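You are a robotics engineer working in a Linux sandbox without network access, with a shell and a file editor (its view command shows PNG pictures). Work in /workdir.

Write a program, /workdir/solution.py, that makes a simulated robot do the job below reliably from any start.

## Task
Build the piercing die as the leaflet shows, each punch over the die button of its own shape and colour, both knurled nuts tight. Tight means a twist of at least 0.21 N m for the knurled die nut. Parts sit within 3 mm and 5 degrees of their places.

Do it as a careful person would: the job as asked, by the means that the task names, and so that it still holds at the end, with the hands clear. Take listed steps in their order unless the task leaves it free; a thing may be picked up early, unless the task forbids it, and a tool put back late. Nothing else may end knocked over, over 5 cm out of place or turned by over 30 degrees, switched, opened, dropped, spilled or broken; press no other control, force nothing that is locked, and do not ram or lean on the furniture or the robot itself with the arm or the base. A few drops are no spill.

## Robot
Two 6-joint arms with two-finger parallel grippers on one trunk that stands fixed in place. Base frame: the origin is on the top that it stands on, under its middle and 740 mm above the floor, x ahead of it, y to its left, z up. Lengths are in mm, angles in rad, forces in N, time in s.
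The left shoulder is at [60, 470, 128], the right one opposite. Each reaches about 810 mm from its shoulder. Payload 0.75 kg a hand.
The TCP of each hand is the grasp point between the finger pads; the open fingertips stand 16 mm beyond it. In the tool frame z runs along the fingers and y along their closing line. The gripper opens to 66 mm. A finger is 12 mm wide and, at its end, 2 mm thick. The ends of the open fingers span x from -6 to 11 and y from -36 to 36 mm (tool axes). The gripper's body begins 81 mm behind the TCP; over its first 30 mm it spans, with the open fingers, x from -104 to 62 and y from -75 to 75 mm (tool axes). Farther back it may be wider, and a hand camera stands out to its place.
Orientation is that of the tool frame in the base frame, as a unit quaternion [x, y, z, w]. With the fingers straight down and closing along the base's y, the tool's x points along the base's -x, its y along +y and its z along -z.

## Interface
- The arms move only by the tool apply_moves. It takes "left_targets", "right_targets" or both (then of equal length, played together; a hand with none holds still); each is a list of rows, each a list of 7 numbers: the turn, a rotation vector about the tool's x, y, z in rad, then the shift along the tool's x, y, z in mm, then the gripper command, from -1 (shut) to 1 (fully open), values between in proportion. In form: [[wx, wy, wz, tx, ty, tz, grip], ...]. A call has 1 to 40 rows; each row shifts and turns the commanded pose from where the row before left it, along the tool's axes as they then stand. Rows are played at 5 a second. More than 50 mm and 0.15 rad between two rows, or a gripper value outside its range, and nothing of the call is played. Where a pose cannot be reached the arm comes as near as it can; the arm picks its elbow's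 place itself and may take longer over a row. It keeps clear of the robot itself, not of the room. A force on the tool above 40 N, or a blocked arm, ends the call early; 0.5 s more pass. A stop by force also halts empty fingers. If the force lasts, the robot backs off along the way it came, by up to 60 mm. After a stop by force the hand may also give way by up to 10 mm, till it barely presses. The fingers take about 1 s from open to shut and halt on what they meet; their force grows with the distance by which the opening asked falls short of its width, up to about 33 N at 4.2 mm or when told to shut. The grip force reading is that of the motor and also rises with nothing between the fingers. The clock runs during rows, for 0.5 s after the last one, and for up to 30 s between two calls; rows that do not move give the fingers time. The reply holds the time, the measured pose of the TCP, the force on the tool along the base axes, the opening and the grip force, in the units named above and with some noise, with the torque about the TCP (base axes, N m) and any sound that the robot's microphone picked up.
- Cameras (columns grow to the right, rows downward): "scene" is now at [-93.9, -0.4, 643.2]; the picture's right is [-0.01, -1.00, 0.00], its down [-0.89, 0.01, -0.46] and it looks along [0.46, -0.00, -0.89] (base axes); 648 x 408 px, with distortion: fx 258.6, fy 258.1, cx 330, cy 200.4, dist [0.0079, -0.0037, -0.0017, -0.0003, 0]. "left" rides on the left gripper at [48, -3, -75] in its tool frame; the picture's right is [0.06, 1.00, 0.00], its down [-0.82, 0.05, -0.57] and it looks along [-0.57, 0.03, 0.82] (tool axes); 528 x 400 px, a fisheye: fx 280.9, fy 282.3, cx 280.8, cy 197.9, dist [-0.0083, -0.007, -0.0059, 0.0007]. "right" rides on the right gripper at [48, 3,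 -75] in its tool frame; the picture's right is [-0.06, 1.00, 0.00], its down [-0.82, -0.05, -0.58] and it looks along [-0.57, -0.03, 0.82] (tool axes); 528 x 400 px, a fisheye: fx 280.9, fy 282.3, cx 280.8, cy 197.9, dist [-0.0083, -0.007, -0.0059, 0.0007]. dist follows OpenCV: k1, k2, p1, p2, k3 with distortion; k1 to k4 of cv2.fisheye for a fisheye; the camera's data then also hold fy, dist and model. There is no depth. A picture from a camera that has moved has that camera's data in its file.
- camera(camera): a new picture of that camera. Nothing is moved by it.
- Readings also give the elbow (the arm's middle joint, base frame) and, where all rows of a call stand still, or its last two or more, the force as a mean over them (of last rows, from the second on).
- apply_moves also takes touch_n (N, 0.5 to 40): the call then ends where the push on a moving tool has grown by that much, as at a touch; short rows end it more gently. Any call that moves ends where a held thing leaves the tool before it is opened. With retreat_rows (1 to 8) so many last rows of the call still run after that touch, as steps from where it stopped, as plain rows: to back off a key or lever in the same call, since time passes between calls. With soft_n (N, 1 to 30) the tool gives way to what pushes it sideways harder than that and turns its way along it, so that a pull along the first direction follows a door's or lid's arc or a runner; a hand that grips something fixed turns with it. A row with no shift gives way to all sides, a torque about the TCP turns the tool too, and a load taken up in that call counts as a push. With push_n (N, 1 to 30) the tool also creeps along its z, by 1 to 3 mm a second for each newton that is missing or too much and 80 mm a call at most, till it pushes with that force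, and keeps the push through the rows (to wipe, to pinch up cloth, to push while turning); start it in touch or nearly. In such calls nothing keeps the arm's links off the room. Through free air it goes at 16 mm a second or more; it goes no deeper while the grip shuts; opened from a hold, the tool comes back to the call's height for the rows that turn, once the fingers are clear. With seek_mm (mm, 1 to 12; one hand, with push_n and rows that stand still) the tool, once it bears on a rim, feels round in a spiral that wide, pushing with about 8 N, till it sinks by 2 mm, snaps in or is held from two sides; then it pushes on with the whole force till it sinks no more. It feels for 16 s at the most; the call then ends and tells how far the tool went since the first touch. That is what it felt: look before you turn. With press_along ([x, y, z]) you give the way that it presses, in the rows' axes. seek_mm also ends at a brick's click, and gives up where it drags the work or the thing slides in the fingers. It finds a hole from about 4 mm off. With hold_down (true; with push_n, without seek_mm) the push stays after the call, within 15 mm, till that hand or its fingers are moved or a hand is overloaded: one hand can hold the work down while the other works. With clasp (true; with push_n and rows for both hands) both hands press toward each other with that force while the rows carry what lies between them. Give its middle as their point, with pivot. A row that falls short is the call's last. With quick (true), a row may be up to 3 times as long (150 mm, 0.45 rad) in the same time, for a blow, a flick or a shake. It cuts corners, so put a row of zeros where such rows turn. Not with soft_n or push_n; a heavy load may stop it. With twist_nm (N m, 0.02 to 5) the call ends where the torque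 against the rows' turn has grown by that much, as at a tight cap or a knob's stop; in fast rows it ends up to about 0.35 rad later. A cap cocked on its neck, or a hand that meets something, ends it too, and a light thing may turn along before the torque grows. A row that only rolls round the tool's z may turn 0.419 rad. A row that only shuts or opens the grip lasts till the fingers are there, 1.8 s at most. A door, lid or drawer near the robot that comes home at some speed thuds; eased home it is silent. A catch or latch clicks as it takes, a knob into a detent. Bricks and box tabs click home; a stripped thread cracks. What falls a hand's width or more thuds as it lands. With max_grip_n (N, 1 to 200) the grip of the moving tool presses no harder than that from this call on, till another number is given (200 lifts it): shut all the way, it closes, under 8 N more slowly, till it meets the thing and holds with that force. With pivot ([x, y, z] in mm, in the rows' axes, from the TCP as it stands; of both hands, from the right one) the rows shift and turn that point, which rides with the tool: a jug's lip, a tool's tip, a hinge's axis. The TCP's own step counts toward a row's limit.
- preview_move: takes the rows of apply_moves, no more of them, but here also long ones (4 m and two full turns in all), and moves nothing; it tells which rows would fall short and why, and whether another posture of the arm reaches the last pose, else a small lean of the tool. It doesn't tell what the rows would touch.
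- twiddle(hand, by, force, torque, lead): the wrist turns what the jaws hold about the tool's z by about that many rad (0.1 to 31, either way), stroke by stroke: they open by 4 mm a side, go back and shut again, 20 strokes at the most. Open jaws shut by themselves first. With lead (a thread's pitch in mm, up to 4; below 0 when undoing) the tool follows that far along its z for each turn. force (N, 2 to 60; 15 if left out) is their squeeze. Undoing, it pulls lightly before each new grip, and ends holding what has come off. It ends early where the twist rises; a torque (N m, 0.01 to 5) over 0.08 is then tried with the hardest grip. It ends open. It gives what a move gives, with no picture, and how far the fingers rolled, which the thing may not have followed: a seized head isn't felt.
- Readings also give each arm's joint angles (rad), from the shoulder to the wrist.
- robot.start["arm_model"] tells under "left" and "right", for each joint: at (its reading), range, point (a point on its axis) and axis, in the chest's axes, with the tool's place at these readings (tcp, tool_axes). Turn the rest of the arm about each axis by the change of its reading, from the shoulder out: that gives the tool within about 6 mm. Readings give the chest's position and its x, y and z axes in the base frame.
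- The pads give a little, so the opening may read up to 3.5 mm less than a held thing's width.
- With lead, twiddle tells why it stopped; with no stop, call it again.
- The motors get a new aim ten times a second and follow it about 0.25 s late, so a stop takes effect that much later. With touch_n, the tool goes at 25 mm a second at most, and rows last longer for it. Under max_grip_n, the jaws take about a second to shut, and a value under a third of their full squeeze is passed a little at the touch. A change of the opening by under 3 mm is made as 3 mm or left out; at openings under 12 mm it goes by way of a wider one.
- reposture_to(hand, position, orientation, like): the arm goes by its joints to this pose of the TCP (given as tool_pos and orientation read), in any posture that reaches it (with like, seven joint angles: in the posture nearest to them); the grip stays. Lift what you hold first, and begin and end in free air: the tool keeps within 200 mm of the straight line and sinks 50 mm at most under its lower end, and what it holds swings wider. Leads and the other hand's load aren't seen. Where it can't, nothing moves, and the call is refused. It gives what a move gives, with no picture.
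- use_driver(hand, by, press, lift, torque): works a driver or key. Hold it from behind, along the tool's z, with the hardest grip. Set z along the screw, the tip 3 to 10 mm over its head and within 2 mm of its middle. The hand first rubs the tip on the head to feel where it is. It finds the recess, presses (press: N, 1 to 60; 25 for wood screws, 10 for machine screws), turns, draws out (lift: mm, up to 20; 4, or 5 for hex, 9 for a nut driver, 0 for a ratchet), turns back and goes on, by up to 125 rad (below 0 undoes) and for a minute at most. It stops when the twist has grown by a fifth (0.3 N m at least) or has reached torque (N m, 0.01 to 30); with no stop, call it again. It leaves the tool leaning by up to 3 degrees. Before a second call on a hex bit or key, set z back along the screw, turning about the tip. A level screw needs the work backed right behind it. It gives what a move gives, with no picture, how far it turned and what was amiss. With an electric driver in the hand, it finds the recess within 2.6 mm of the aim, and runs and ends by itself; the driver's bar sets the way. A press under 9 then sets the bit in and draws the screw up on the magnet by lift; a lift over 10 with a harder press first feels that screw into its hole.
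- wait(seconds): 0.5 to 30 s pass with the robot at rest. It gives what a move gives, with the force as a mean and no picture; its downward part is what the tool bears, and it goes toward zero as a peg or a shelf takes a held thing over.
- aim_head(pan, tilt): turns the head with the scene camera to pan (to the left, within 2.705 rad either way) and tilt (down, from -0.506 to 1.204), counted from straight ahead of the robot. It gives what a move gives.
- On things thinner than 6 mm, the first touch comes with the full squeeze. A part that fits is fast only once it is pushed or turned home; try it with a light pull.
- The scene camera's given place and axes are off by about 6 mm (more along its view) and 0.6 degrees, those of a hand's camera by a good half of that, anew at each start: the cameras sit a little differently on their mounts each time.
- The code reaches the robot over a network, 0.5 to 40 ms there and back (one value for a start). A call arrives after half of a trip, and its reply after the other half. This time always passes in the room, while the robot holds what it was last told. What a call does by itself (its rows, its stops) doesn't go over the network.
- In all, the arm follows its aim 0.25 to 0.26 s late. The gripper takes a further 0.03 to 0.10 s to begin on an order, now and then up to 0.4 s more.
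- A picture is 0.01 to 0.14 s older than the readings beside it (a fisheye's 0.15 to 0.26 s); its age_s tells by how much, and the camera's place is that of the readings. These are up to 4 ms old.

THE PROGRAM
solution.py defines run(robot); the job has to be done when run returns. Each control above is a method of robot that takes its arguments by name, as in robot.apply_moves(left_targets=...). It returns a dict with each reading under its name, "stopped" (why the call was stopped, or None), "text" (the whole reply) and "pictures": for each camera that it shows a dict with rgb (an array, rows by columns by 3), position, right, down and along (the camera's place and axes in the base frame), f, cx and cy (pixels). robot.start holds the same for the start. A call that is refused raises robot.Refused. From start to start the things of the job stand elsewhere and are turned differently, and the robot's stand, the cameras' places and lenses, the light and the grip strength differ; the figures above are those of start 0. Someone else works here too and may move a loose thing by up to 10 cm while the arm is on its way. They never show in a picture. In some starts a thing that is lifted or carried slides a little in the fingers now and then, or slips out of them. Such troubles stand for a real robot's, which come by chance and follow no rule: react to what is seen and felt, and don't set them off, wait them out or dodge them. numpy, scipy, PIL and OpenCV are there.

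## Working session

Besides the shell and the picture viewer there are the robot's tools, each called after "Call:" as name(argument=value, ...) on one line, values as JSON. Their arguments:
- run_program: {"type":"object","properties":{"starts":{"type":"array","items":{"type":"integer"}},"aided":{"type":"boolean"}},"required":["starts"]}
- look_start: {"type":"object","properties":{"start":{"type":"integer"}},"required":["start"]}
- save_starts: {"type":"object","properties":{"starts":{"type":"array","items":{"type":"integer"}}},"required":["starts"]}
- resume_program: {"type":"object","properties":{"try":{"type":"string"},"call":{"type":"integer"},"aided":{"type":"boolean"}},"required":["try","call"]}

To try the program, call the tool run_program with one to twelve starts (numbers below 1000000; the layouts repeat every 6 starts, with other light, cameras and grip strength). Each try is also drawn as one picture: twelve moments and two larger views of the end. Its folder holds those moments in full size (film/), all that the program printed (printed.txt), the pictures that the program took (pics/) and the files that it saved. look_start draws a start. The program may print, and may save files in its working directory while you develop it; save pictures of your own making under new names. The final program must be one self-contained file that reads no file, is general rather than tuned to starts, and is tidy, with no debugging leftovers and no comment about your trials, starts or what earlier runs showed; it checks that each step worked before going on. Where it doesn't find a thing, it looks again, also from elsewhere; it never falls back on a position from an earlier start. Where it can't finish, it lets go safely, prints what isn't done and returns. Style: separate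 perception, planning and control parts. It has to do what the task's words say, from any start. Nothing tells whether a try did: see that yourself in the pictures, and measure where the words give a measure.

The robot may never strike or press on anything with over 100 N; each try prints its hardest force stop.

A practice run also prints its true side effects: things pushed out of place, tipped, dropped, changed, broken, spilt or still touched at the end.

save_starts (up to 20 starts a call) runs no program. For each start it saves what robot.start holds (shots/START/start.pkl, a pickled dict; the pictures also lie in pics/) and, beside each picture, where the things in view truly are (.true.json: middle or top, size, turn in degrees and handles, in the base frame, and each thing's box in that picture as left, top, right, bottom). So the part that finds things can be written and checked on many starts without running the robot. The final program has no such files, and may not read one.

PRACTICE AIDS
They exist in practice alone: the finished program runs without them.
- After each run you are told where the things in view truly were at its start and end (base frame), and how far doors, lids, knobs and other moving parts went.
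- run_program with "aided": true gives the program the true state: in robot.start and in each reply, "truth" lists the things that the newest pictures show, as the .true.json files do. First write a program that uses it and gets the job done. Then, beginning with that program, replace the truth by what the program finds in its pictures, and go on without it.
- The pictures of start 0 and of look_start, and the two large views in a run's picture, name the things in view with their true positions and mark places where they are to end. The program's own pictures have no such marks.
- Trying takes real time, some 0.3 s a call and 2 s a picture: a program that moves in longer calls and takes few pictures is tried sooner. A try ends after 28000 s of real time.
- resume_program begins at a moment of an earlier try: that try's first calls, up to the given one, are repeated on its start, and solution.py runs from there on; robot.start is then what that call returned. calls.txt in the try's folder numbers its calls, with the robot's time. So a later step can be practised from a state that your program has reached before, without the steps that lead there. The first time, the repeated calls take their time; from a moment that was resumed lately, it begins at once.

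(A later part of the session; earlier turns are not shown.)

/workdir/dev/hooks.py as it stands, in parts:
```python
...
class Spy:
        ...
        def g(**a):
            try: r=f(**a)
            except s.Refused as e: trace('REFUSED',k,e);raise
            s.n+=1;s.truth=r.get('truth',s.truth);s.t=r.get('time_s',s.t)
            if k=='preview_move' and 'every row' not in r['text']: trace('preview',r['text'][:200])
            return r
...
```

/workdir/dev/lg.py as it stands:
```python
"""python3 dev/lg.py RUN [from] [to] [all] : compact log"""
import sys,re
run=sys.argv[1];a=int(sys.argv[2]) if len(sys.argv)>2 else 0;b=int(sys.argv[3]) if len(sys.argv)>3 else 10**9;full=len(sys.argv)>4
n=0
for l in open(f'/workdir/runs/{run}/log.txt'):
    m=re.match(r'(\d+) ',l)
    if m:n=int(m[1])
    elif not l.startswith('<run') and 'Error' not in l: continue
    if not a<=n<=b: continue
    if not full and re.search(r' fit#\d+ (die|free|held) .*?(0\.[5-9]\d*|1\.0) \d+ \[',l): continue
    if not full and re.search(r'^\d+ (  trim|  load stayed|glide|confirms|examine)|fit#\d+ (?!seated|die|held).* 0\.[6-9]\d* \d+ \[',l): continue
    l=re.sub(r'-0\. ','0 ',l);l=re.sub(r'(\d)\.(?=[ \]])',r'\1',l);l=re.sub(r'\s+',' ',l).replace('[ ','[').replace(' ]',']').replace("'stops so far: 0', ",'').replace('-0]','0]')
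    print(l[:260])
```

```bash
cd /workdir && python3 dev/lg.py 019_start7 968 1360 | grep -v "rubbed\|gap" | cut -c1-170 | sed 's/lead \[[^]]*\]//' | head -90
```

```text
968 fit#174 seated diamond punch 0.75 106 [-0.5 0 -0.2 0 0 0] 
968 TRUTH diamond piercing punch [141.0, 50.0, 64.0] [39.0, 89.0] 91.0 0 
968 CHECKPOINT fitting the cross punch robot 1106s real 1015s 
969 leg cross punch right final 2.7 [77.3 -227.3 64.5 15.6 -15.7 88.5] 
974 leg cross punch right final 2.7 [79.2 -231.5 64.5 15.6 -15.7 88.5] 
986 grasp [-0.43 -0.55 0.13] [-0.1 0 -0.1]  F [1 -1 5] 
993 fit#181 held cross punch 0.43 251 [0.2 0 0 0 0 1.6] 
998 fit#184 held cross punch 0.45 275 [-0.2 0 0 0 0 3] 
1001 fit#187 held cross punch 0.44 275 [0 0 0 0 0 0.4] 
1027 lined [0.35 0.82 4.1] [-0.2 0.4 0.1]  F [-2 -14 -4] 
1034 sunk [-0.48 2.43 -0.78] [-0.4 0.7 0.4]  F [-1 -5 7] 
1036 sunk [-0.47 3.24 -1.37] [-0.4 0.6 0.5]  F [1 -7 6] 
1038 sunk [-0.39 5.63 -1.78] [0.1 0.5 0.7]  F [1 2 10] 
1038 MISS 0 
1044 load SWUNG [0.29, 0.36, 0.52] [0.1 0 0.3 0 -7 0] 
1072 lined [-0.56 -0.6 1.88] [-0.2 0.6 0.1]  F [-1 -5 -1] 
1079 sunk [0.58 2.11 -1.75] [-0.2 0.4 0.1]  F [1 1 9] 
1081 sunk [0.47 4.08 -2.2] [0 0.2 0.1]  F [2 10 13] 
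1082 sunk [-0.09 5.6 -2.55] [0.4 0.4 -0.1]  F [-1 5 11] 
1082 MISS 1 
1090 fit#196 held cross punch 0.46 270 [0.2 0 0 0 0 0.5] 
1115 lined [-0.3 -0.18 1.39] [-0.6 0.9 -0.1]  F [-1 -9 -4] 
1122 sunk [1.46 1.11 -2.19] [-0.8 0.6 -0.2]  F [1 0 10] 
1124 sunk [1.4 3.19 -3.05] [-0.4 0.6 -0.4]  F [3 18 17] 
1128 down [1.12 1.28 37.1] [0.4 0.1 -0.1]  F [-1 6 15] 
1130 load SWUNG [0.34, 0.36, 0.52] [0.1 0.4 1.3 0 9 -2.5] 
1130 HOME? [-5.7 -0.1 38.5 0.8 8.4 -2.5] 
1130 MISS 2 
1136 fit#201 held cross punch 0.47 280 [0.2 0 0 0 0 0.6] 
1161 lined [-0.22 0.93 3.83] [0.2 0.1 0]  F [-1 3 2] 
1167 sunk [0.75 -0.48 -1.5] [-0.6 0 -0.1]  F [0 -12 7] 
1169 sunk [1.1 1.97 -2.03] [-0.2 -0.1 -0.1]  F [0 7 12] 
1170 sunk [-0.27 2.66 -2.38] [-0.1 0.2 -0.3]  F [-1 -1 8] 
1172 sunk [-0.43 2.76 -3.5] [-0.3 0.2 0.1]  F [1 8 11] 
1176 down [-0.22 2.67 35.63] [0.5 -0.3 0.2]  F [0 4 11] 
1178 load SLID [0.34, 0.53, 0.57] [0 0.5 2.7 0 0 -4.2] 
1178 HOME? [1.5 0.5 38.6 -0.3 -0.2 -4] 
1178 MISS 3 
1184 load SLID [0.42, 0.44, 0.46, 0.52] [0 -0.6 0 -0.1 0 5] 
1184 fit#206 held cross punch 0.44 274 [0.3 0 0 0 -0.1 5] 
1184 SETBACK the cross punch has slid too far in the fingers 
1197 set down [1.89 2.7 -0.77] [0.4 -0.4 0.3]  F [-3 -2 8] 
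1204 CHECKPOINT fitting the cross punch robot 1375s real 1346s 
1205 leg cross punch right final 2.7 [253.4 -271.6 59.5 7.9 -19 44.5] 
1211 fit#209 cross punch 0.56 286 [0.5 0 -1.2 0.2 0 0] 
1215 fit#210 cross punch 0.57 298 [-0.1 0.1 -0.9 0.2 0 0] 
1219 grasp [-0.04 -1.16 0.23] [-0.4 0.2 0.3]  F [6 7 -8] 
1222 fit#211 held cross punch 0.42 279 [0.2 0.7 0 0.1 0.1 -0.1] 
1226 fit#212 held cross punch 0.49 273 [0.7 -0.2 0 0 0 -8.8] 
1252 lined [0.19 0.19 2.34] [-0.4 0.7 -0.1]  F [1 -4 1] 
1257 sunk [-0.22 1.41 -1.51] [-0.3 0.8 -0.2]  F [-2 -9 6] 
1262 sunk [0.31 3.67 -3.23] [-0.2 0.9 -0.3]  F [2 9 13] 
1266 down [0.36 0.74 37.07] [0.3 0.1 -0.5]  F [0 -3 13] 
1268 load SWUNG [0.44, 0.46, 0.62] [0 -0.4 -0.1 -0.1 -5.8 0.9] 
1268 HOME? [5.5 -1 37.5 -0.3 -6.1 0.5] 
1268 MISS 0 
1298 lined [0.2 -0.19 3.5] [-0.5 0.1 -0.2]  F [-2 -12 -2] 
1305 sunk [1.12 1.99 -2.09] [-0.5 0.1 -0.2]  F [-3 -20 2] 
1309 sunk [1.35 4.74 -2.83] [-0.2 0.2 -0.2]  F [0 0 9] 
1313 down [1.41 1.33 37.28] [0.2 0 0.1]  F [0 2 12] 
1315 load SLID [0.49, 0.56, 0.59] [0 0.1 0.6 0 0 2.1] 
1315 HOME? [1.2 -1.1 38.9 0 -0.2 2.2] 
1315 MISS 1 
1321 fit#225 held cross punch 0.49 271 [0.1 0 0 0 -0.1 -0.4] 
1337 lined [-0.22 -0.13 1.05] [-0.3 0.3 0.3]  F [-2 -18 -7] 
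1343 sunk [-0.6 1.9 -2.24] [-0.2 0.4 0.3]  F [-1 -10 6] 
1344 sunk [0.53 0.93 -9.94] [-1.1 0.7 0.3]  F [1 6 6] 
1353 down [0.5 1.12 -0.82] [0.2 0.3 -0.1]  F [2 4 15] 
1355 load SLID [0.41, 0.61, 0.67] [0 0.2 0.6 0 0 0.1] 
1355 HOME? [1.2 -0.3 -0.1 0.3 -0.2 -0.1] 
1360 fit#231 seated cross punch 0.78 108 [0.1 0.2 -0.2 0 0 0] 
1360 TRUTH cross piercing punch [141.0, 84.0, 64.0] [39.0, 89.0] 90.0 0 
1360 CHECKPOINT fitting the top shoe robot 1537s real 1590s 
```

```bash
cd /workdir && python3 dev/lg.py 019_start7 1360 1657 | grep -v "rubbed\|gap" | cut -c1-170 | sed 's/lead \[[^]]*\]//' | head -70; python3 dev/lg.py 019_start9 772 960 | grep -v "rubbed\|gap" | cut -c1-170 | sed 's/lead \[[^]]*\]//' | head -50
```

```text
1360 fit#231 seated cross punch 0.78 108 [0.1 0.2 -0.2 0 0 0] 
1360 TRUTH cross piercing punch [141.0, 84.0, 64.0] [39.0, 89.0] 90.0 0 
1360 CHECKPOINT fitting the top shoe robot 1537s real 1590s 
1363 leg top shoe left final 0.0 [81.3 217.5 18.2 0 0 -113.8] 
1377 grasp [0.13 0.01 0.94] [-0.1 0.1 0.3]  F [1 -10 -4] 
1391 fit#242 guide punch plate 0.0 0 [0 0 0 0 0 0] 
1414 lined [0.01 -0.68 2.17] [0.1 -0.2 -0.1]  F [0 0 -7] 
1418 sunk [-0.32 1.52 0.08] [0.9 -0.1 0]  F [-2 7 -1] 
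1420 sunk [-0.19 0.64 -0.06] [0.9 0 0.1]  F [-3 11 -2] 
1421 sunk [-0.22 1.08 -0.03] [1.1 0.1 0.1]  F [-1 3 7] 
1421 MISS 0 
1427 load SWUNG [0.31, 0.46, 0.61] [-0.1 -0.1 -0.1 0 -1.2 0.1] 
1427 fit#245 guide punch plate 0.0 0 [0 0 0 0 0 0] 
1432 fit#248 guide punch plate 0.0 0 [0 0 0 0 0 0] 
1457 lined [0.01 -0.42 3.05] [0.6 -0.4 0.1]  F [-2 3 -7] 
1461 sunk [-0.02 -0.33 0.89] [0.9 -0.3 0.1]  F [0 3 0] 
1463 sunk [0.17 -0.05 -0.29] [1.3 -0.1 -0.2]  F [-2 8 2] 
1464 sunk [0.55 -0.56 -0.29] [1.2 -0.2 -0.4]  F [-2 8 -1] 
1464 MISS 1 
1470 load SWUNG [0.29, 0.45, 0.63] [0 -0.1 -0.1 0 -1.4 0.1] 
1470 fit#251 guide punch plate 0.0 0 [0 0 0 0 0 0] 
1473 fit#254 guide punch plate 0.0 0 [0 0 0 0 0 0] 
1479 lined [0.12 0.08 2.62] [0.7 0 0]  F [-2 12 -8] 
1483 sunk [0.58 -1.86 -0.25] [0.5 0 0]  F [-1 7 1] 
1484 sunk [0.22 -1.36 -0.3] [0.7 0 0.1]  F [-2 17 0] 
1486 sunk [0.29 -0.89 -0.35] [0.9 0 -0.1]  F [-1 1 6] 
1487 sunk [0.1 -0.14 -0.25] [1.1 0.1 -0.4]  F [0 7 3] 
1487 MISS 2 
1493 load SWUNG [0.3, 0.47, 0.63] [-0.1 0 0 0 -1.3 0] 
1493 fit#257 guide punch plate 0.0 0 [0 0 0 0 0 0] 
1498 fit#260 guide punch plate 0.0 0 [0 0 0 0 0 0] 
1522 lined [0.18 -0.18 4.75] [0.7 -0.1 0.2]  F [1 2 -6] 
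1526 sunk [0.01 -0.53 0.9] [1.1 0 0.2]  F [-1 5 0] 
1528 sunk [0.12 0.1 -0.54] [1.5 0.1 0]  F [-1 0 4] 
1529 sunk [-0.07 -0.31 -0.47] [1.5 0 -0.2]  F [-1 6 4] 
1531 sunk [0.26 -0.34 -0.59] [1.6 -0.2 -0.2]  F [1 -3 8] 
1531 MISS 3 
1534 load SWUNG [0.25, 0.41, 0.62] [-0.1 0 -0.1 0 -1.7 0.1] 
1534 fit#263 guide punch plate 0.0 0 [0 0 0 0 0 0] 
1539 fit#266 guide punch plate 0.0 0 [0 0 0 0 0 0] 
1559 lined [0.29 -0.38 3.09] [0.6 0.3 0]  F [0 1 -5] 
1563 sunk [0.03 -0.76 -0.66] [0.9 0.4 -0.1]  F [0 5 2] 
1565 sunk [-0.43 -0.63 -0.63] [1.1 0.5 -0.1]  F [0 5 4] 
1567 sunk [-1.12 -0.77 -0.5] [1.1 0.9 -0.5]  F [-1 5 3] 
1568 sunk [-1.55 -0.28 -0.46] [1.3 0.7 -0.9]  F [2 -2 8] 
1570 sunk [-0.79 -0.12 -0.75] [1.4 0.6 -0.6]  F [-1 5 6] 
1570 MISS 4 
1571 SETBACK the top shoe does not go in 
1575 load SWUNG [0.3, 0.37, 0.67] [-0.1 0.1 0.1 0 -1.6 0] 
1586 set down [1.04 -1.69 -0.78] [-0.4 -0.2 0.1]  F [0 -2 8] 
1593 CHECKPOINT fitting the top shoe robot 1825s real 2011s 
1594 leg top shoe left final 0.0 [181.7 267.1 18.2 0 0 -60] 
1607 grasp [-0.27 -0.04 -0.69] [0 -0.2 0]  F [5 -7 -7] 
1621 fit#277 guide punch plate 0.0 0 [0 0 0 0 0 0] 
1640 lined [0.06 -0.19 3] [0.5 0 0.1]  F [-1 8 -8] 
1643 sunk [0.21 -0.98 -5.01] [1.2 0.2 0]  F [-3 16 -10] 
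1650 down [0.31 -0.62 -0.02] [0 -0.1 0.2]  F [3 -13 16] 
1652 HOME? [-0.5 -0.4 0 -0.2 0 -0.2] 
1657 fit#281 seated top shoe 0.65 274 [0.2 -0.3 0 0 0 -0.5] 
1657 TRUTH top shoe [141.0, 50.0, 106.0] [89.0, 122.0] 90.0 0 
1657 CHECKPOINT fitting the nut robot 1891s real 2088s 
1657 costs [[0.3, 0.3], [0.0, 0.0]] 
772 fit#135 seated punch plate 0.74 267 [0.2 -1.2 -0.1 0 0 -0.1] 
772 TRUTH punch plate [160.0, -1.0, 90.0] [67.0, 113.0] -90.0 0 
772 CHECKPOINT fitting the round punch robot 884s real 716s 
775 leg round punch left final 0.0 [234.1 231.3 63 0 0 -60] 
789 grasp [-0.28 -0.44 1.19] [-0.3 -0.2 -0.1]  F [2 -1 6] 
829 lined [-0.11 1.51 2.42] [0.8 -0.8 0]  F [-1 13 -5] 
833 sunk [-0.54 1.82 -0.33] [1.2 -0.6 0]  F [-4 14 2] 
835 sunk [0.2 -0.17 -0.67] [1.2 -0.7 0]  F [0 2 10] 
837 sunk [0.43 -1.41 -1.32] [1 -0.8 0.2]  F [0 6 7] 
837 MISS 0 
843 load SWUNG [0.63, 0.62, 0.75] [0 0.1 0.4 0 4.6 0] 
869 lined [0.01 -0.01 1] [0.2 0.9 0]  F [-1 6 -1] 
872 sunk [-0.76 0.91 -5.64] [1.1 1 -0.3]  F [0 9 -1] 
881 down [0.18 0.14 5.55] [0 -0.1 -0.1]  F [3 -10 18] 
883 load SLID [0.83, 0.9, 0.93] [0 0 0.3 0 0 0] 
883 HOME? [0.2 -0.1 5.8 -0.1 0 -0.1] 
883 MISS 1 
908 lined [0.11 -0.26 4.71] [0.5 0.1 0]  F [-2 9 -2] 
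913 sunk [0.55 -2.85 -0.01] [0.4 0 0]  F [-2 6 5] 
915 sunk [1.22 -3.8 -0.09] [0.4 -0.1 -0.1]  F [-1 1 6] 
917 sunk [1.21 -2.67 -0.41] [0.6 0.2 0.1]  F [-1 5 6] 
918 sunk [0.91 -1.71 -0.78] [0.9 0.1 0.1]  F [0 4 8] 
918 MISS 2 
923 load SWUNG [0.54, 0.59, 0.8] [0 0.1 0.4 0 -2.8 0] 
939 lined [0 -0.58 3] [-0.1 0.3 0]  F [0 5 -2] 
943 sunk [-0.31 0.41 -4.34] [0.8 0.5 -0.3]  F [-3 15 -4] 
953 down [0.04 -0.05 -0.41] [0 0.1 -0.4]  F [3 -15 18] 
955 HOME? [0.4 0.2 -0.4 0.1 0 -0.4] 
960 fit#167 seated round punch 0.79 101 [-0.3 0.7 0 -0.1 0 0] 
960 TRUTH round piercing punch [160.0, 34.0, 64.0] [39.0, 89.0] -109.0 0 
960 CHECKPOINT fitting the diamond punch robot 1088s real 978s 
```

```bash
cd /workdir && cat dev/fits2.py | head -20; python3 dev/fits2.py 400 3 019_start7:181,184,187,190,211,212
```

```text
"""python3 dev/fits2.py size cols RUN:k,k RUN:k ... -> pics/m.png  (full uncropped-scale window round the thing; prefix r = raw)"""
import sys;sys.path.insert(0,'/workdir/dev')
from lib import *
size=int(sys.argv[1]);ims=[]
for a in sys.argv[3:]:
    run,ks=a.split(':');run=run if '_' in run else '018_start'+run
    for k in ks.split(','):
        d=load_fit(run,int(k));ims.append(put(crop(d['view'],Body(d['shape'],d['fit']),d['others'],size,25),f"{run[-1]}:{k} {d['tag']} {d['q']:.2f}"))
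tile(ims,int(sys.argv[2]))
```

View /workdir/pics/m.png

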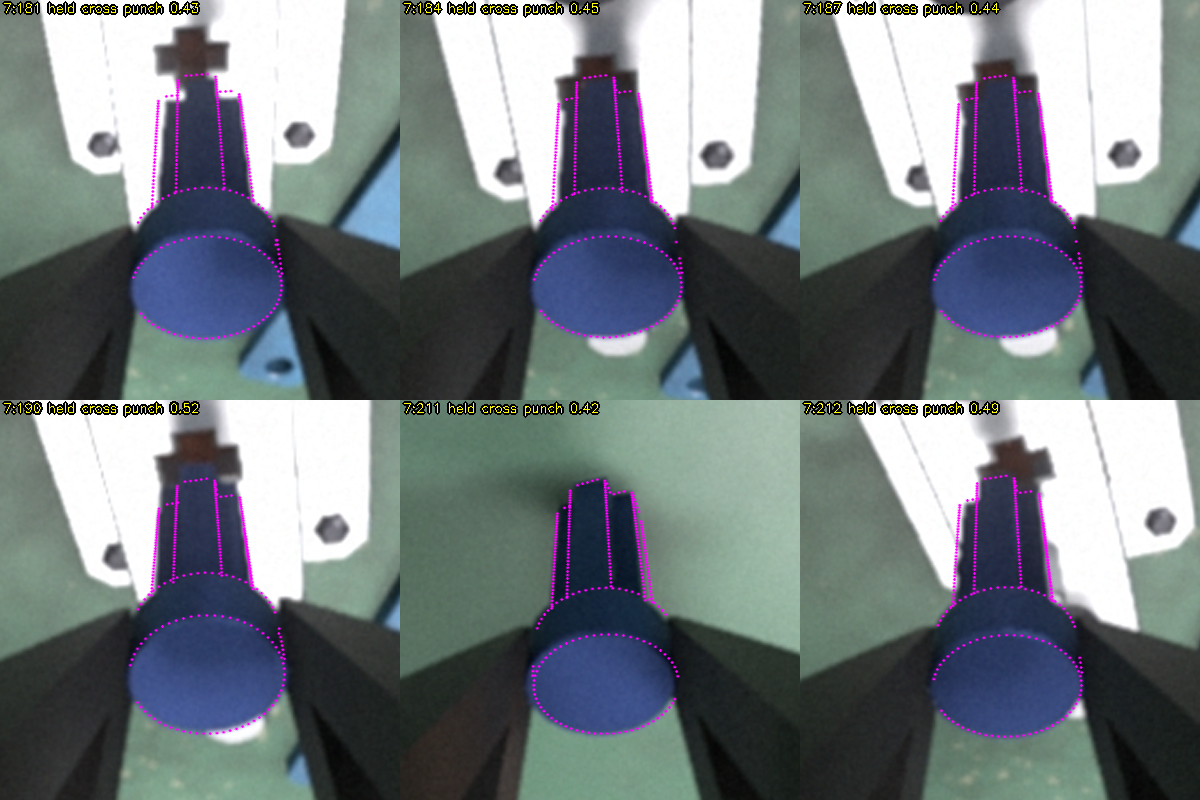

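```bash
cd /workdir && cat dev/land.py; python3 dev/land.py 018_start0 018_start1 018_start2 018_start3 018_start4 018_start5 019_start7 019_start9 | grep -E "punch|shoe|kind|plate" | cut -c1-190 | head -60
```

```text
"""compact landing summary per part"""
import sys,re
for run in sys.argv[1:]:
    print('==',run);out='';trims=0
    for l in open(f'/workdir/runs/{run}/log.txt'):
        m=re.match(r'(\d+) +(\S+) ?(.*)',l)
        if not m: continue
        n,k,r=m.groups();v=[[float(x) for x in g.split()] for g in re.findall(r'\[([-\d. e+]+)\]',r)]
        if k=='leg':
            if out and 'L(' in out: print(out)
            w=r.split();i=w.index('left') if 'left' in w else w.index('right');import math
            out=f"{n} {' '.join(x[:5] for x in w[:i])} {w[i][0]}{round(math.hypot(*v[-1][3:5])/1.11,-1):.0f}:"
        elif k=='lined': out+=f' L({v[0][0]:.1f},{v[0][1]:.1f},{v[0][2]:.0f})'
        elif k=='sunk':
            out+=f' {v[0][2]:.1f}' + (f'({v[0][0]:.1f},{v[0][1]:.1f})' if out.endswith(')') and 'L(' in out[-16:] or v[0][2]<-2.8 else '')
        elif k=='down': out+=f' D{v[0][2]:.1f}'
        elif k=='HOME?': out+=' H'+','.join(f'{x:.1f}' for x in v[0][:5])
        elif k=='MISS': out+=' X'
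        elif k=='home': out=re.sub(r' P\d+:\S+$','',out)+f' P{r.split()[0]}:{v[0][2]:.1f}'
        elif k.startswith('fit#') and r.startswith('seated') and 'H' in out[-45:]: out+=' S'+re.search(r'\d\.\d+',r)[0]+f':{v[0][2]:.1f}'
        elif k=='SETBACK': out+=' SETBACK'
    print(out)
855 punch plate l0: L(-0.2,-0.4,4) -5.3(-1.6,1.7) D0.0 H0.3,-0.0,0.7,0.1,0.1 S0.72:-1.3
919 round punch r10: L(0.2,0.2,2) 0.3(-0.2,-1.4) 0.1 -3.8(-0.7,-0.9) D0.4 H-0.8,0.1,0.5,-0.2,0.2 S0.81:0.5
1033 diamo punch l40: SETBACK
832 punch plate l0: L(-0.6,0.4,2) -3.8(0.5,-0.9) D1.6 H-0.3,0.3,1.1,0.1,-0.2 S0.78:-1.4
913 round punch r10: L(-0.3,-0.1,1) -4.2(-0.2,-1.3) D0.2 H0.0,-0.1,0.2,0.0,-0.0 S0.84:0.0
1024 diamo punch r10: L(-0.2,0.1,2) -5.1(-0.2,0.2) D-0.7 H0.5,-0.0,-0.6,0.0,-0.2 S0.84:0.1
1088 cross punch r20: L(0.1,-0.1,1) -1.3(0.0,0.4) -1.6 -10.2(0.3,0.4) D-1.3 H0.8,0.1,-0.3,0.0,-0.3 S0.85:-0.3
1161 top shoe l0: L(0.7,0.5,3) 1.4(2.2,-0.2) -3.5(2.7,0.3) D3.0 H0.7,-1.6,2.8,0.0,-0.1 X S0.0:0.0 L(0.3,0.3,4) 2.9(0.4,0.5) -5.8(1.6,1.3) D3.0 H0.3,-1.1,3.0,-0.3,0.1 X S0.0:0.0 L(0.6,-0.1,4)
719 punch plate r0: L(0.4,0.1,3) -3.5(0.8,-0.1) D-0.0 H0.4,0.2,0.1,-0.1,-0.1 S0.75:-0.3
798 round punch l0: L(-0.1,-0.5,3) -6.6(0.4,0.1) D-0.4 H-0.0,-0.3,-0.5,0.0,0.1 S0.69:0.3
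869 diamo punch l0: L(0.8,-0.6,3) -1.2(-0.1,0.3) -6.5(-0.2,1.2) D-0.9 H-0.8,-0.3,-0.8,-0.0,0.0 S0.86:0.0
965 cross punch l10: L(0.3,-0.1,3) 0.2(0.6,-1.3) 0.1 -0.3 X L(-0.1,-0.4,3) -0.7(-0.2,1.0) -0.8 -1.4 X L(-0.1,1.1,-0) -1.6(-0.3,1.8) -2.1 -2.7 -3.5(0.0,2.2) D36.4 H0.5,0.4,36.3,-0.1,-0.1 X S0
1222 cross punch l10: L(-0.1,0.3,2) -1.5(1.3,-1.6) -9.2(0.4,-1.5) D0.8 H0.3,-0.4,1.0,0.0,0.2 S0.86:-0.1
1297 top shoe r0: L(-0.2,0.2,2) 2.0(-0.2,-0.3) -5.2(1.8,-0.9) D1.9 H-0.4,-0.8,2.1,-0.0,-0.1 S0.76:3.1
812 punch plate r0: L(-0.1,0.3,4) -4.2(0.2,0.3) D-0.3 H-0.1,-0.1,-0.3,0.1,0.1 S0.75:-1.8
871 round punch l10: L(0.4,-0.5,2) -6.9(-1.3,1.3) D0.1 H-0.3,-0.3,0.2,0.1,0.3 S0.85:-0.5
950 diamo punch l10: L(0.6,-1.1,4) 0.3(0.5,-0.5) -0.0 -0.6 X L(0.1,-0.2,2) -0.4(0.7,-1.7) -0.5 -0.8 X L(0.1,0.3,0) -0.8(0.5,-2.5) -0.9 -0.9 -1.6 X L(-0.1,-1.3,2) -0.7(-0.5,-0.9) -1.0 -1.4 -1
1251 diamo punch l10: L(-1.3,-1.4,-0) -2.4(-0.3,-0.5) -9.3(-0.7,0.7) D-0.1 H0.2,-0.8,-0.1,-0.2,-0.2 S0.9:-0.4
1325 cross punch l20: L(1.2,-1.1,3) -7.4(-0.7,0.5) D0.5 H-0.5,-0.2,0.5,-0.2,-0.0 S0.89:0.0
1401 top shoe r0: L(-0.1,-0.0,3) 2.5(0.1,0.5) 2.2 2.1 X L(-0.1,0.6,3) 2.4(0.2,0.5) -0.9 -7.3(0.8,-0.5) D2.8 H-0.3,0.1,2.9,0.2,-0.2 X S0.0:0.0 L(0.2,0.0,3) -4.5(0.1,-0.6) D2.6 H-0.6,-0.0,2.7,
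743 punch plate l0: L(1.3,-0.3,3) -2.9(1.7,-0.9) D0.8 H0.7,-1.2,0.7,0.2,-0.3 S0.76:0.0
825 round punch r10: L(-0.2,0.2,4) -0.7(-1.2,0.2) -0.9 -6.7(-0.7,2.0) D-0.4 H1.2,1.1,0.1,0.1,-0.2 S0.74:-0.1
893 diamo punch r10: L(1.1,0.4,1) -0.9(0.7,-1.0) -4.2(-0.3,-0.2) D-0.9 H0.0,0.6,-0.3,0.0,-0.3 S0.75:-0.2
974 cross punch r20: L(0.3,0.8,4) -0.8(-0.5,2.4) -1.4 -1.8 X L(-0.6,-0.6,2) -1.8(0.6,2.1) -2.2 -2.5 X L(-0.3,-0.2,1) -2.2(1.5,1.1) -3.0(1.4,3.2) D37.1 H-5.7,-0.1,38.5,0.8,8.4 X L(-0.2,0.9,4)
1205 cross punch r20: L(0.2,0.2,2) -1.5(-0.2,1.4) -3.2(0.3,3.7) D37.1 H5.5,-1.0,37.5,-0.3,-6.1 X L(0.2,-0.2,4) -2.1(1.1,2.0) -2.8(1.4,4.7) D37.3 H1.2,-1.1,38.9,-0.0,-0.2 X L(-0.2,-0.1,1) -2.
1363 top shoe l0: L(0.0,-0.7,2) 0.1(-0.3,1.5) -0.1 -0.0 X L(0.0,-0.4,3) 0.9(-0.0,-0.3) -0.3 -0.3 X L(0.1,0.1,3) -0.2(0.6,-1.9) -0.3 -0.3 -0.2 X L(0.2,-0.2,5) 0.9(0.0,-0.5) -0.5 -0.5 -0.6 X L
1594 top shoe l0: L(0.1,-0.2,3) -5.0(0.2,-1.0) D-0.0 H-0.5,-0.4,0.0,-0.2,-0.0 S0.65:-0.0
671 punch plate r0: L(-0.1,0.2,4) -4.1(-0.8,-1.7) D32.9 H1.7,-1.0,33.7,0.0,-3.8 X L(-0.6,-0.3,2) -0.7(-0.9,-2.0) -4.6(-0.6,-0.9) D0.6 H1.2,0.3,0.8,-0.4,-0.1 S0.74:-0.1
775 round punch l0: L(-0.1,1.5,2) -0.3(-0.5,1.8) -0.7 -1.3 X L(0.0,-0.0,1) -5.6(-0.8,0.9) D5.5 H0.2,-0.1,5.8,-0.1,0.0 X L(0.1,-0.3,5) -0.0(0.6,-2.9) -0.1 -0.4 -0.8 X L(0.0,-0.6,3) -4.3(-0.3,
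961 diamo punch l0: L(0.0,-0.4,3) -1.6(0.5,-1.1) -8.4(0.5,-0.7) D-0.2 H-0.3,-0.1,-0.2,0.2,0.1 S0.91:-0.1
1027 cross punch l10: L(0.1,-0.2,4) -4.8(0.2,-0.0) D1.4 H-0.5,-0.2,1.4,-0.0,0.4 S0.91:-0.1
1098 top shoe r0: L(-0.1,0.9,2) -4.8(-0.1,1.0) D0.0 H0.7,-0.3,-0.0,-0.0,-0.2 S0.67:-0.1
```

```bash
cd /workdir && cat > dev/t_slip.py <<'EOF'
import re,glob,numpy as np
np.set_printoptions(precision=2,suppress=True,linewidth=200)
rows=[]
for f in sorted(glob.glob('/workdir/runs/01[89]*/log.txt')):
    last=None;part=''
    for l in open(f):
        w=l.split()
        if len(w)<3: continue
        if w[1]=='leg': part=' '.join(w[2:4])
        if w[1] in('lined','sunk'):
            v=[np.array(g.split(),float) for g in re.findall(r'\[([-\d. e+]+)\]',l)]
            if w[1]=='lined': last=v
            elif last:
                rows.append((part,last,v));last=None
for name,sel in (('free',lambda r:r[2][0][2]<-3.4),('hit',lambda r:r[2][0][2]>-2)):
    R=[r for r in rows if sel(r)]
    d=np.array([r[2][0]-r[1][0] for r in R]);dl=np.array([r[2][2]-r[1][2] for r in R])
    print(name,len(R),'rms dxyz',np.sqrt((d**2).mean(0)),'rms dlead',np.sqrt((dl**2).mean(0)),'lined rms',np.sqrt((np.array([r[1][0] for r in R])**2).mean(0)))
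    if name=='free':
        for r in R[:24]: print('  ',r[0][:14].ljust(14),r[1][0],r[2][0],r[1][2].astype(int),r[2][2].astype(int))
EOF
python3 dev/t_slip.py; sed -n 1,60p dev/x_creep.py | cut -c1-200 | head -30
```

```text
free 58 rms dxyz [0.69 1.4  7.96] rms dlead [0.99 9.28 2.57 2.31 4.14 2.95] lined rms [0.41 0.58 3.14]
   pillar right   [-0.01  1.13  4.76] [-0.2  -1.08 -3.85] [ -6 -10  -2  14   9  -8] [-4  1 -1 12  7 -6]
   pillar right   [-0.11  0.61  1.74] [-0.09 -0.04 -6.33] [  0 -17  -7  16  -1  -4] [ 0 -7 -7 17  2 -4]
   spring left    [ 0.06 -0.2   3.45] [-0.78  0.22 -4.38] [  6   5 -12   1   8   8] [  4   9 -12   1   8   7]
   spring left    [-0.09 -0.21  3.72] [-1.02  0.48 -4.14] [  0   2 -18   6  15   6] [ -1  15 -19   5  14   5]
   punch plate    [-0.17 -0.4   3.55] [-1.58  1.71 -5.34] [  2  -6 -20   4  18  -2] [  1   2 -20   1   9   3]
   pillar right   [-0.11  0.55  1.43] [-0.64 -1.62 -5.26] [ -1  -9  -5  21   4 -11] [ 0  2 -7 19  4 -8]
   pillar right   [-0.21  0.58  3.92] [-0.36 -0.77 -3.85] [  0 -12  -9  21   1  -9] [ 1 -3 -9 20  1 -3]
   stripper right [1.15 0.76 0.52] [ 0.24 -0.56 -7.17] [  2 -13 -12  14  -1  -1] [  2  -3 -12  11  -3  -4]
   spring left    [ 0.02 -0.63  5.93] [-0.24 -0.36 -3.79] [ -8  -5  -4  22   0 -15] [ -8   2  -5  22   2 -15]
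   spring right   [0.07 0.05 3.72] [-0.21 -1.44 -5.21] [  0  -4 -10  13   7  -3] [  0   5 -10  12   3  -3]
   spring right   [0.39 1.25 3.68] [ 0.28  0.7  -5.84] [ -3  -3 -10  16   0  -7] [ -3   6 -10  16  -1  -7]
   spring right   [0.13 0.46 3.87] [ 0.04  0.55 -3.9 ] [ -4  -2 -11  14  -2  -1] [ -4   1 -11  14   0  -4]
   punch plate    [-0.58  0.42  2.23] [ 0.47 -0.92 -3.83] [ -6 -24 -11  11  -3 -11] [ -5 -12 -11  13   7 -10]
   round punch    [-0.29 -0.15  1.2 ] [-0.24 -1.31 -4.22] [-1 -5 -9 14  3 -1] [ -1   3 -10  14   2  -3]
   diamond punch  [-0.25  0.08  1.62] [-0.19  0.25 -5.07] [-4 -6 -9 17 -2 -4] [-3 -1 -7 14 -1 -6]
   pillar left    [0.71 0.68 3.95] [-0.12  2.17 -3.82] [ -1  -7  -3  10   2 -10] [ -2  -1  -1  10   2 -10]
   pillar left    [ 0.31 -0.62  4.74] [-0.16  0.59 -7.45] [ -2 -12  -1  10  -4  -7] [-1 -3 -1  8  1 -7]
   pillar left    [ 0.27 -1.38  3.59] [-0.51  1.51 -4.43] [ 3 -6 -4  9  0 -9] [ 3  0 -4  8 -3 -3]
   pillar left    [-0.02 -0.43  1.56] [-0.13  1.22 -6.78] [  3 -15   1  12  -3   9] [ 3 -8  1 12 -3  1]
   stripper left  [ 0.42 -1.09  3.8 ] [-0.03  0.91 -5.22] [ -1 -18  -7  14  11  -1] [-1 -8 -7 12  8 -5]
   spring left    [0.69 0.06 2.73] [ 1.01 -0.58 -4.66] [ -8 -20  -6  13  -3   5] [-7 -8 -8 13  3 -2]
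   punch plate    [0.42 0.13 3.39] [ 0.79 -0.09 -3.53] [ -4 -24 -12  16   7  -5] [ -3  -9 -13  16   9  -4]
   round punch    [-0.14 -0.52  3.05] [ 0.39  0.12 -6.63] [ -6 -12  -6   9   7   0] [-7 -9 -6 14 10 -2]
   cross punch    [ 0.28 -0.34  1.53] [ 0.   -1.01 -3.72] [-13 -18   3  15  -3  -8] [-13 -15   3  13   2  -8]
hit 81 rms dxyz [0.58 1.28 3.12] rms dlead [ 0.68 18.77  2.53  2.35  5.49  3.41] lined rms [0.59 0.7  2.91]
def _run(robot):
    job=Job(robot);out=[]
    for side in ('left','right'):
        a=job.arms[side];job.use(side)
        a.travel(planar(200,100*a.sign,-a.sign*1.2,160)@DOWN)
        rows=[]
        for rep,(step,n) in enumerate(((1,14),(-1,22),(1,22),(-2,12),(2,12))):
            for k in range(n):
                d=step*1e-3*np.array([.7,2.5,1.2,.9,.9,.9])
                a._play([a.aim+d]);rows.append((a.aim.copy(),a.joints.copy()))
        out.append(rows)
    _pk.dump(out,open('creep.pkl','wb'))
```

```bash
cd /workdir && python3 dev/lg.py 019_start9 884 915 all | cut -c1-150
```

```text
884 glide -4.0 [0.22 0.38 -30.33] [-0.5 -0.1 0] lead [-7 -36 -3 17 3 -7] F [3 -13 -4] 
885 glide -4.0 [0.07 0.79 -23.84] [0 0 0] lead [-7 -35 -13 17 3 -7] F [1 2 -10] 
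886 glide -4.0 [-0.29 0.8 -17.54] [-0.3 -0.1 0] lead [-8 -38 -8 17 -7 -7] F [-2 4 -10] 
887 glide -4.0 [-0.33 0.74 -10.22] [-0.4 -0.1 0] lead [-8 -32 -22 17 11 -7] F [0 0 -11] 
888 glide -4.0 [0.32 -0.09 -2.61] [-0.2 -0.1 0.1] lead [-7 -32 -16 17 5 -7] F [1 2 -10] 
889 glide -4.0 [0.46 0.27 0.79] [-0.2 -0.2 0.1] lead [-8 -38 -10 19 -1 -9] F [0 1 -9] 
895 load stayed [0.75, 0.76, 0.84] [0 0 0 0 0 0] 
895 fit#155 held round punch 0.75 161 [0 0 0 0 0 0] 
895 fit#156 die 0.94 182 [-0.8 0.3 -0.6 0 0 -0.1] 
895 fit#157 guide punch plate 0.76 196 [-0.5 0 0 0 0 -0.1] 
896 trim [0 0 0 0 -4 3] [0.06 0.4 6.49] [0.3 0 -0.1] lead [-8 -6 -9 16 2 -7] F [-2 7 -2] 
897 trim [0 0 0 0 0 -6] [0.22 -0.58 6.58] [0.1 0 0.4] lead [-8 -6 -9 16 -5 -9] F [-2 11 -3] 
898 trim [0 0 0 0 4 0] [0.64 -1.69 6.73] [-0.2 -0.1 0] lead [-8 -6 -9 16 0 -11] F [-1 4 0] 
902 trim [0 0 0 0 -2 0] [-0.03 0.14 3.66] [0.6 0 0] lead [-8 -6 -9 15 0 -11] F [-2 8 -4] 
903 trim [0 0 0 0 -2 0] [0.07 0.16 3.65] [0.6 0 0] lead [-8 -6 -9 16 -6 -11] F [-3 12 -3] 
904 trim [0 0 0 0 -2 0] [0.07 0.16 3.65] [0.6 0 0] lead [-8 -6 -9 16 -7 -11] F [-2 12 -3] 
905 trim [0 0 0 0 -2 0] [0.07 0.16 3.65] [0.6 0 0] lead [-8 -6 -9 16 -9 -11] F [-3 12 -3] 
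906 trim [0 0 0 0 2 0] [0.35 -1.03 4.7] [0.3 0 0] lead [-8 -6 -6 16 -9 -11] F [-2 10 -2] 
907 trim [0 0 0 0 -4 0] [-0.24 0.5 4.76] [0.7 0.1 0] lead [-8 -6 -5 15 -3 -11] F [-2 9 -4] 
908 trim [0 0 0 0 0 0] [0.11 -0.26 4.71] [0.5 0.1 0] lead [-8 -6 -6 15 -10 -10] F [-2 9 -2] 
908 lined [0.11 -0.26 4.71] [0.5 0.1 0] lead [-8 -6 -6 15 -10 -10] F [-2 9 -2] 
913 sunk [0.55 -2.85 -0.01] [0.4 0 0] lead [-8 11 -6 15 3 -11] F [-2 6 5] 
914 rubbed 1.5 
915 sunk [1.22 -3.8 -0.09] [0.4 -0.1 -0.1] lead [-8 11 -3 18 4 -10] F [-1 1 6] 
```

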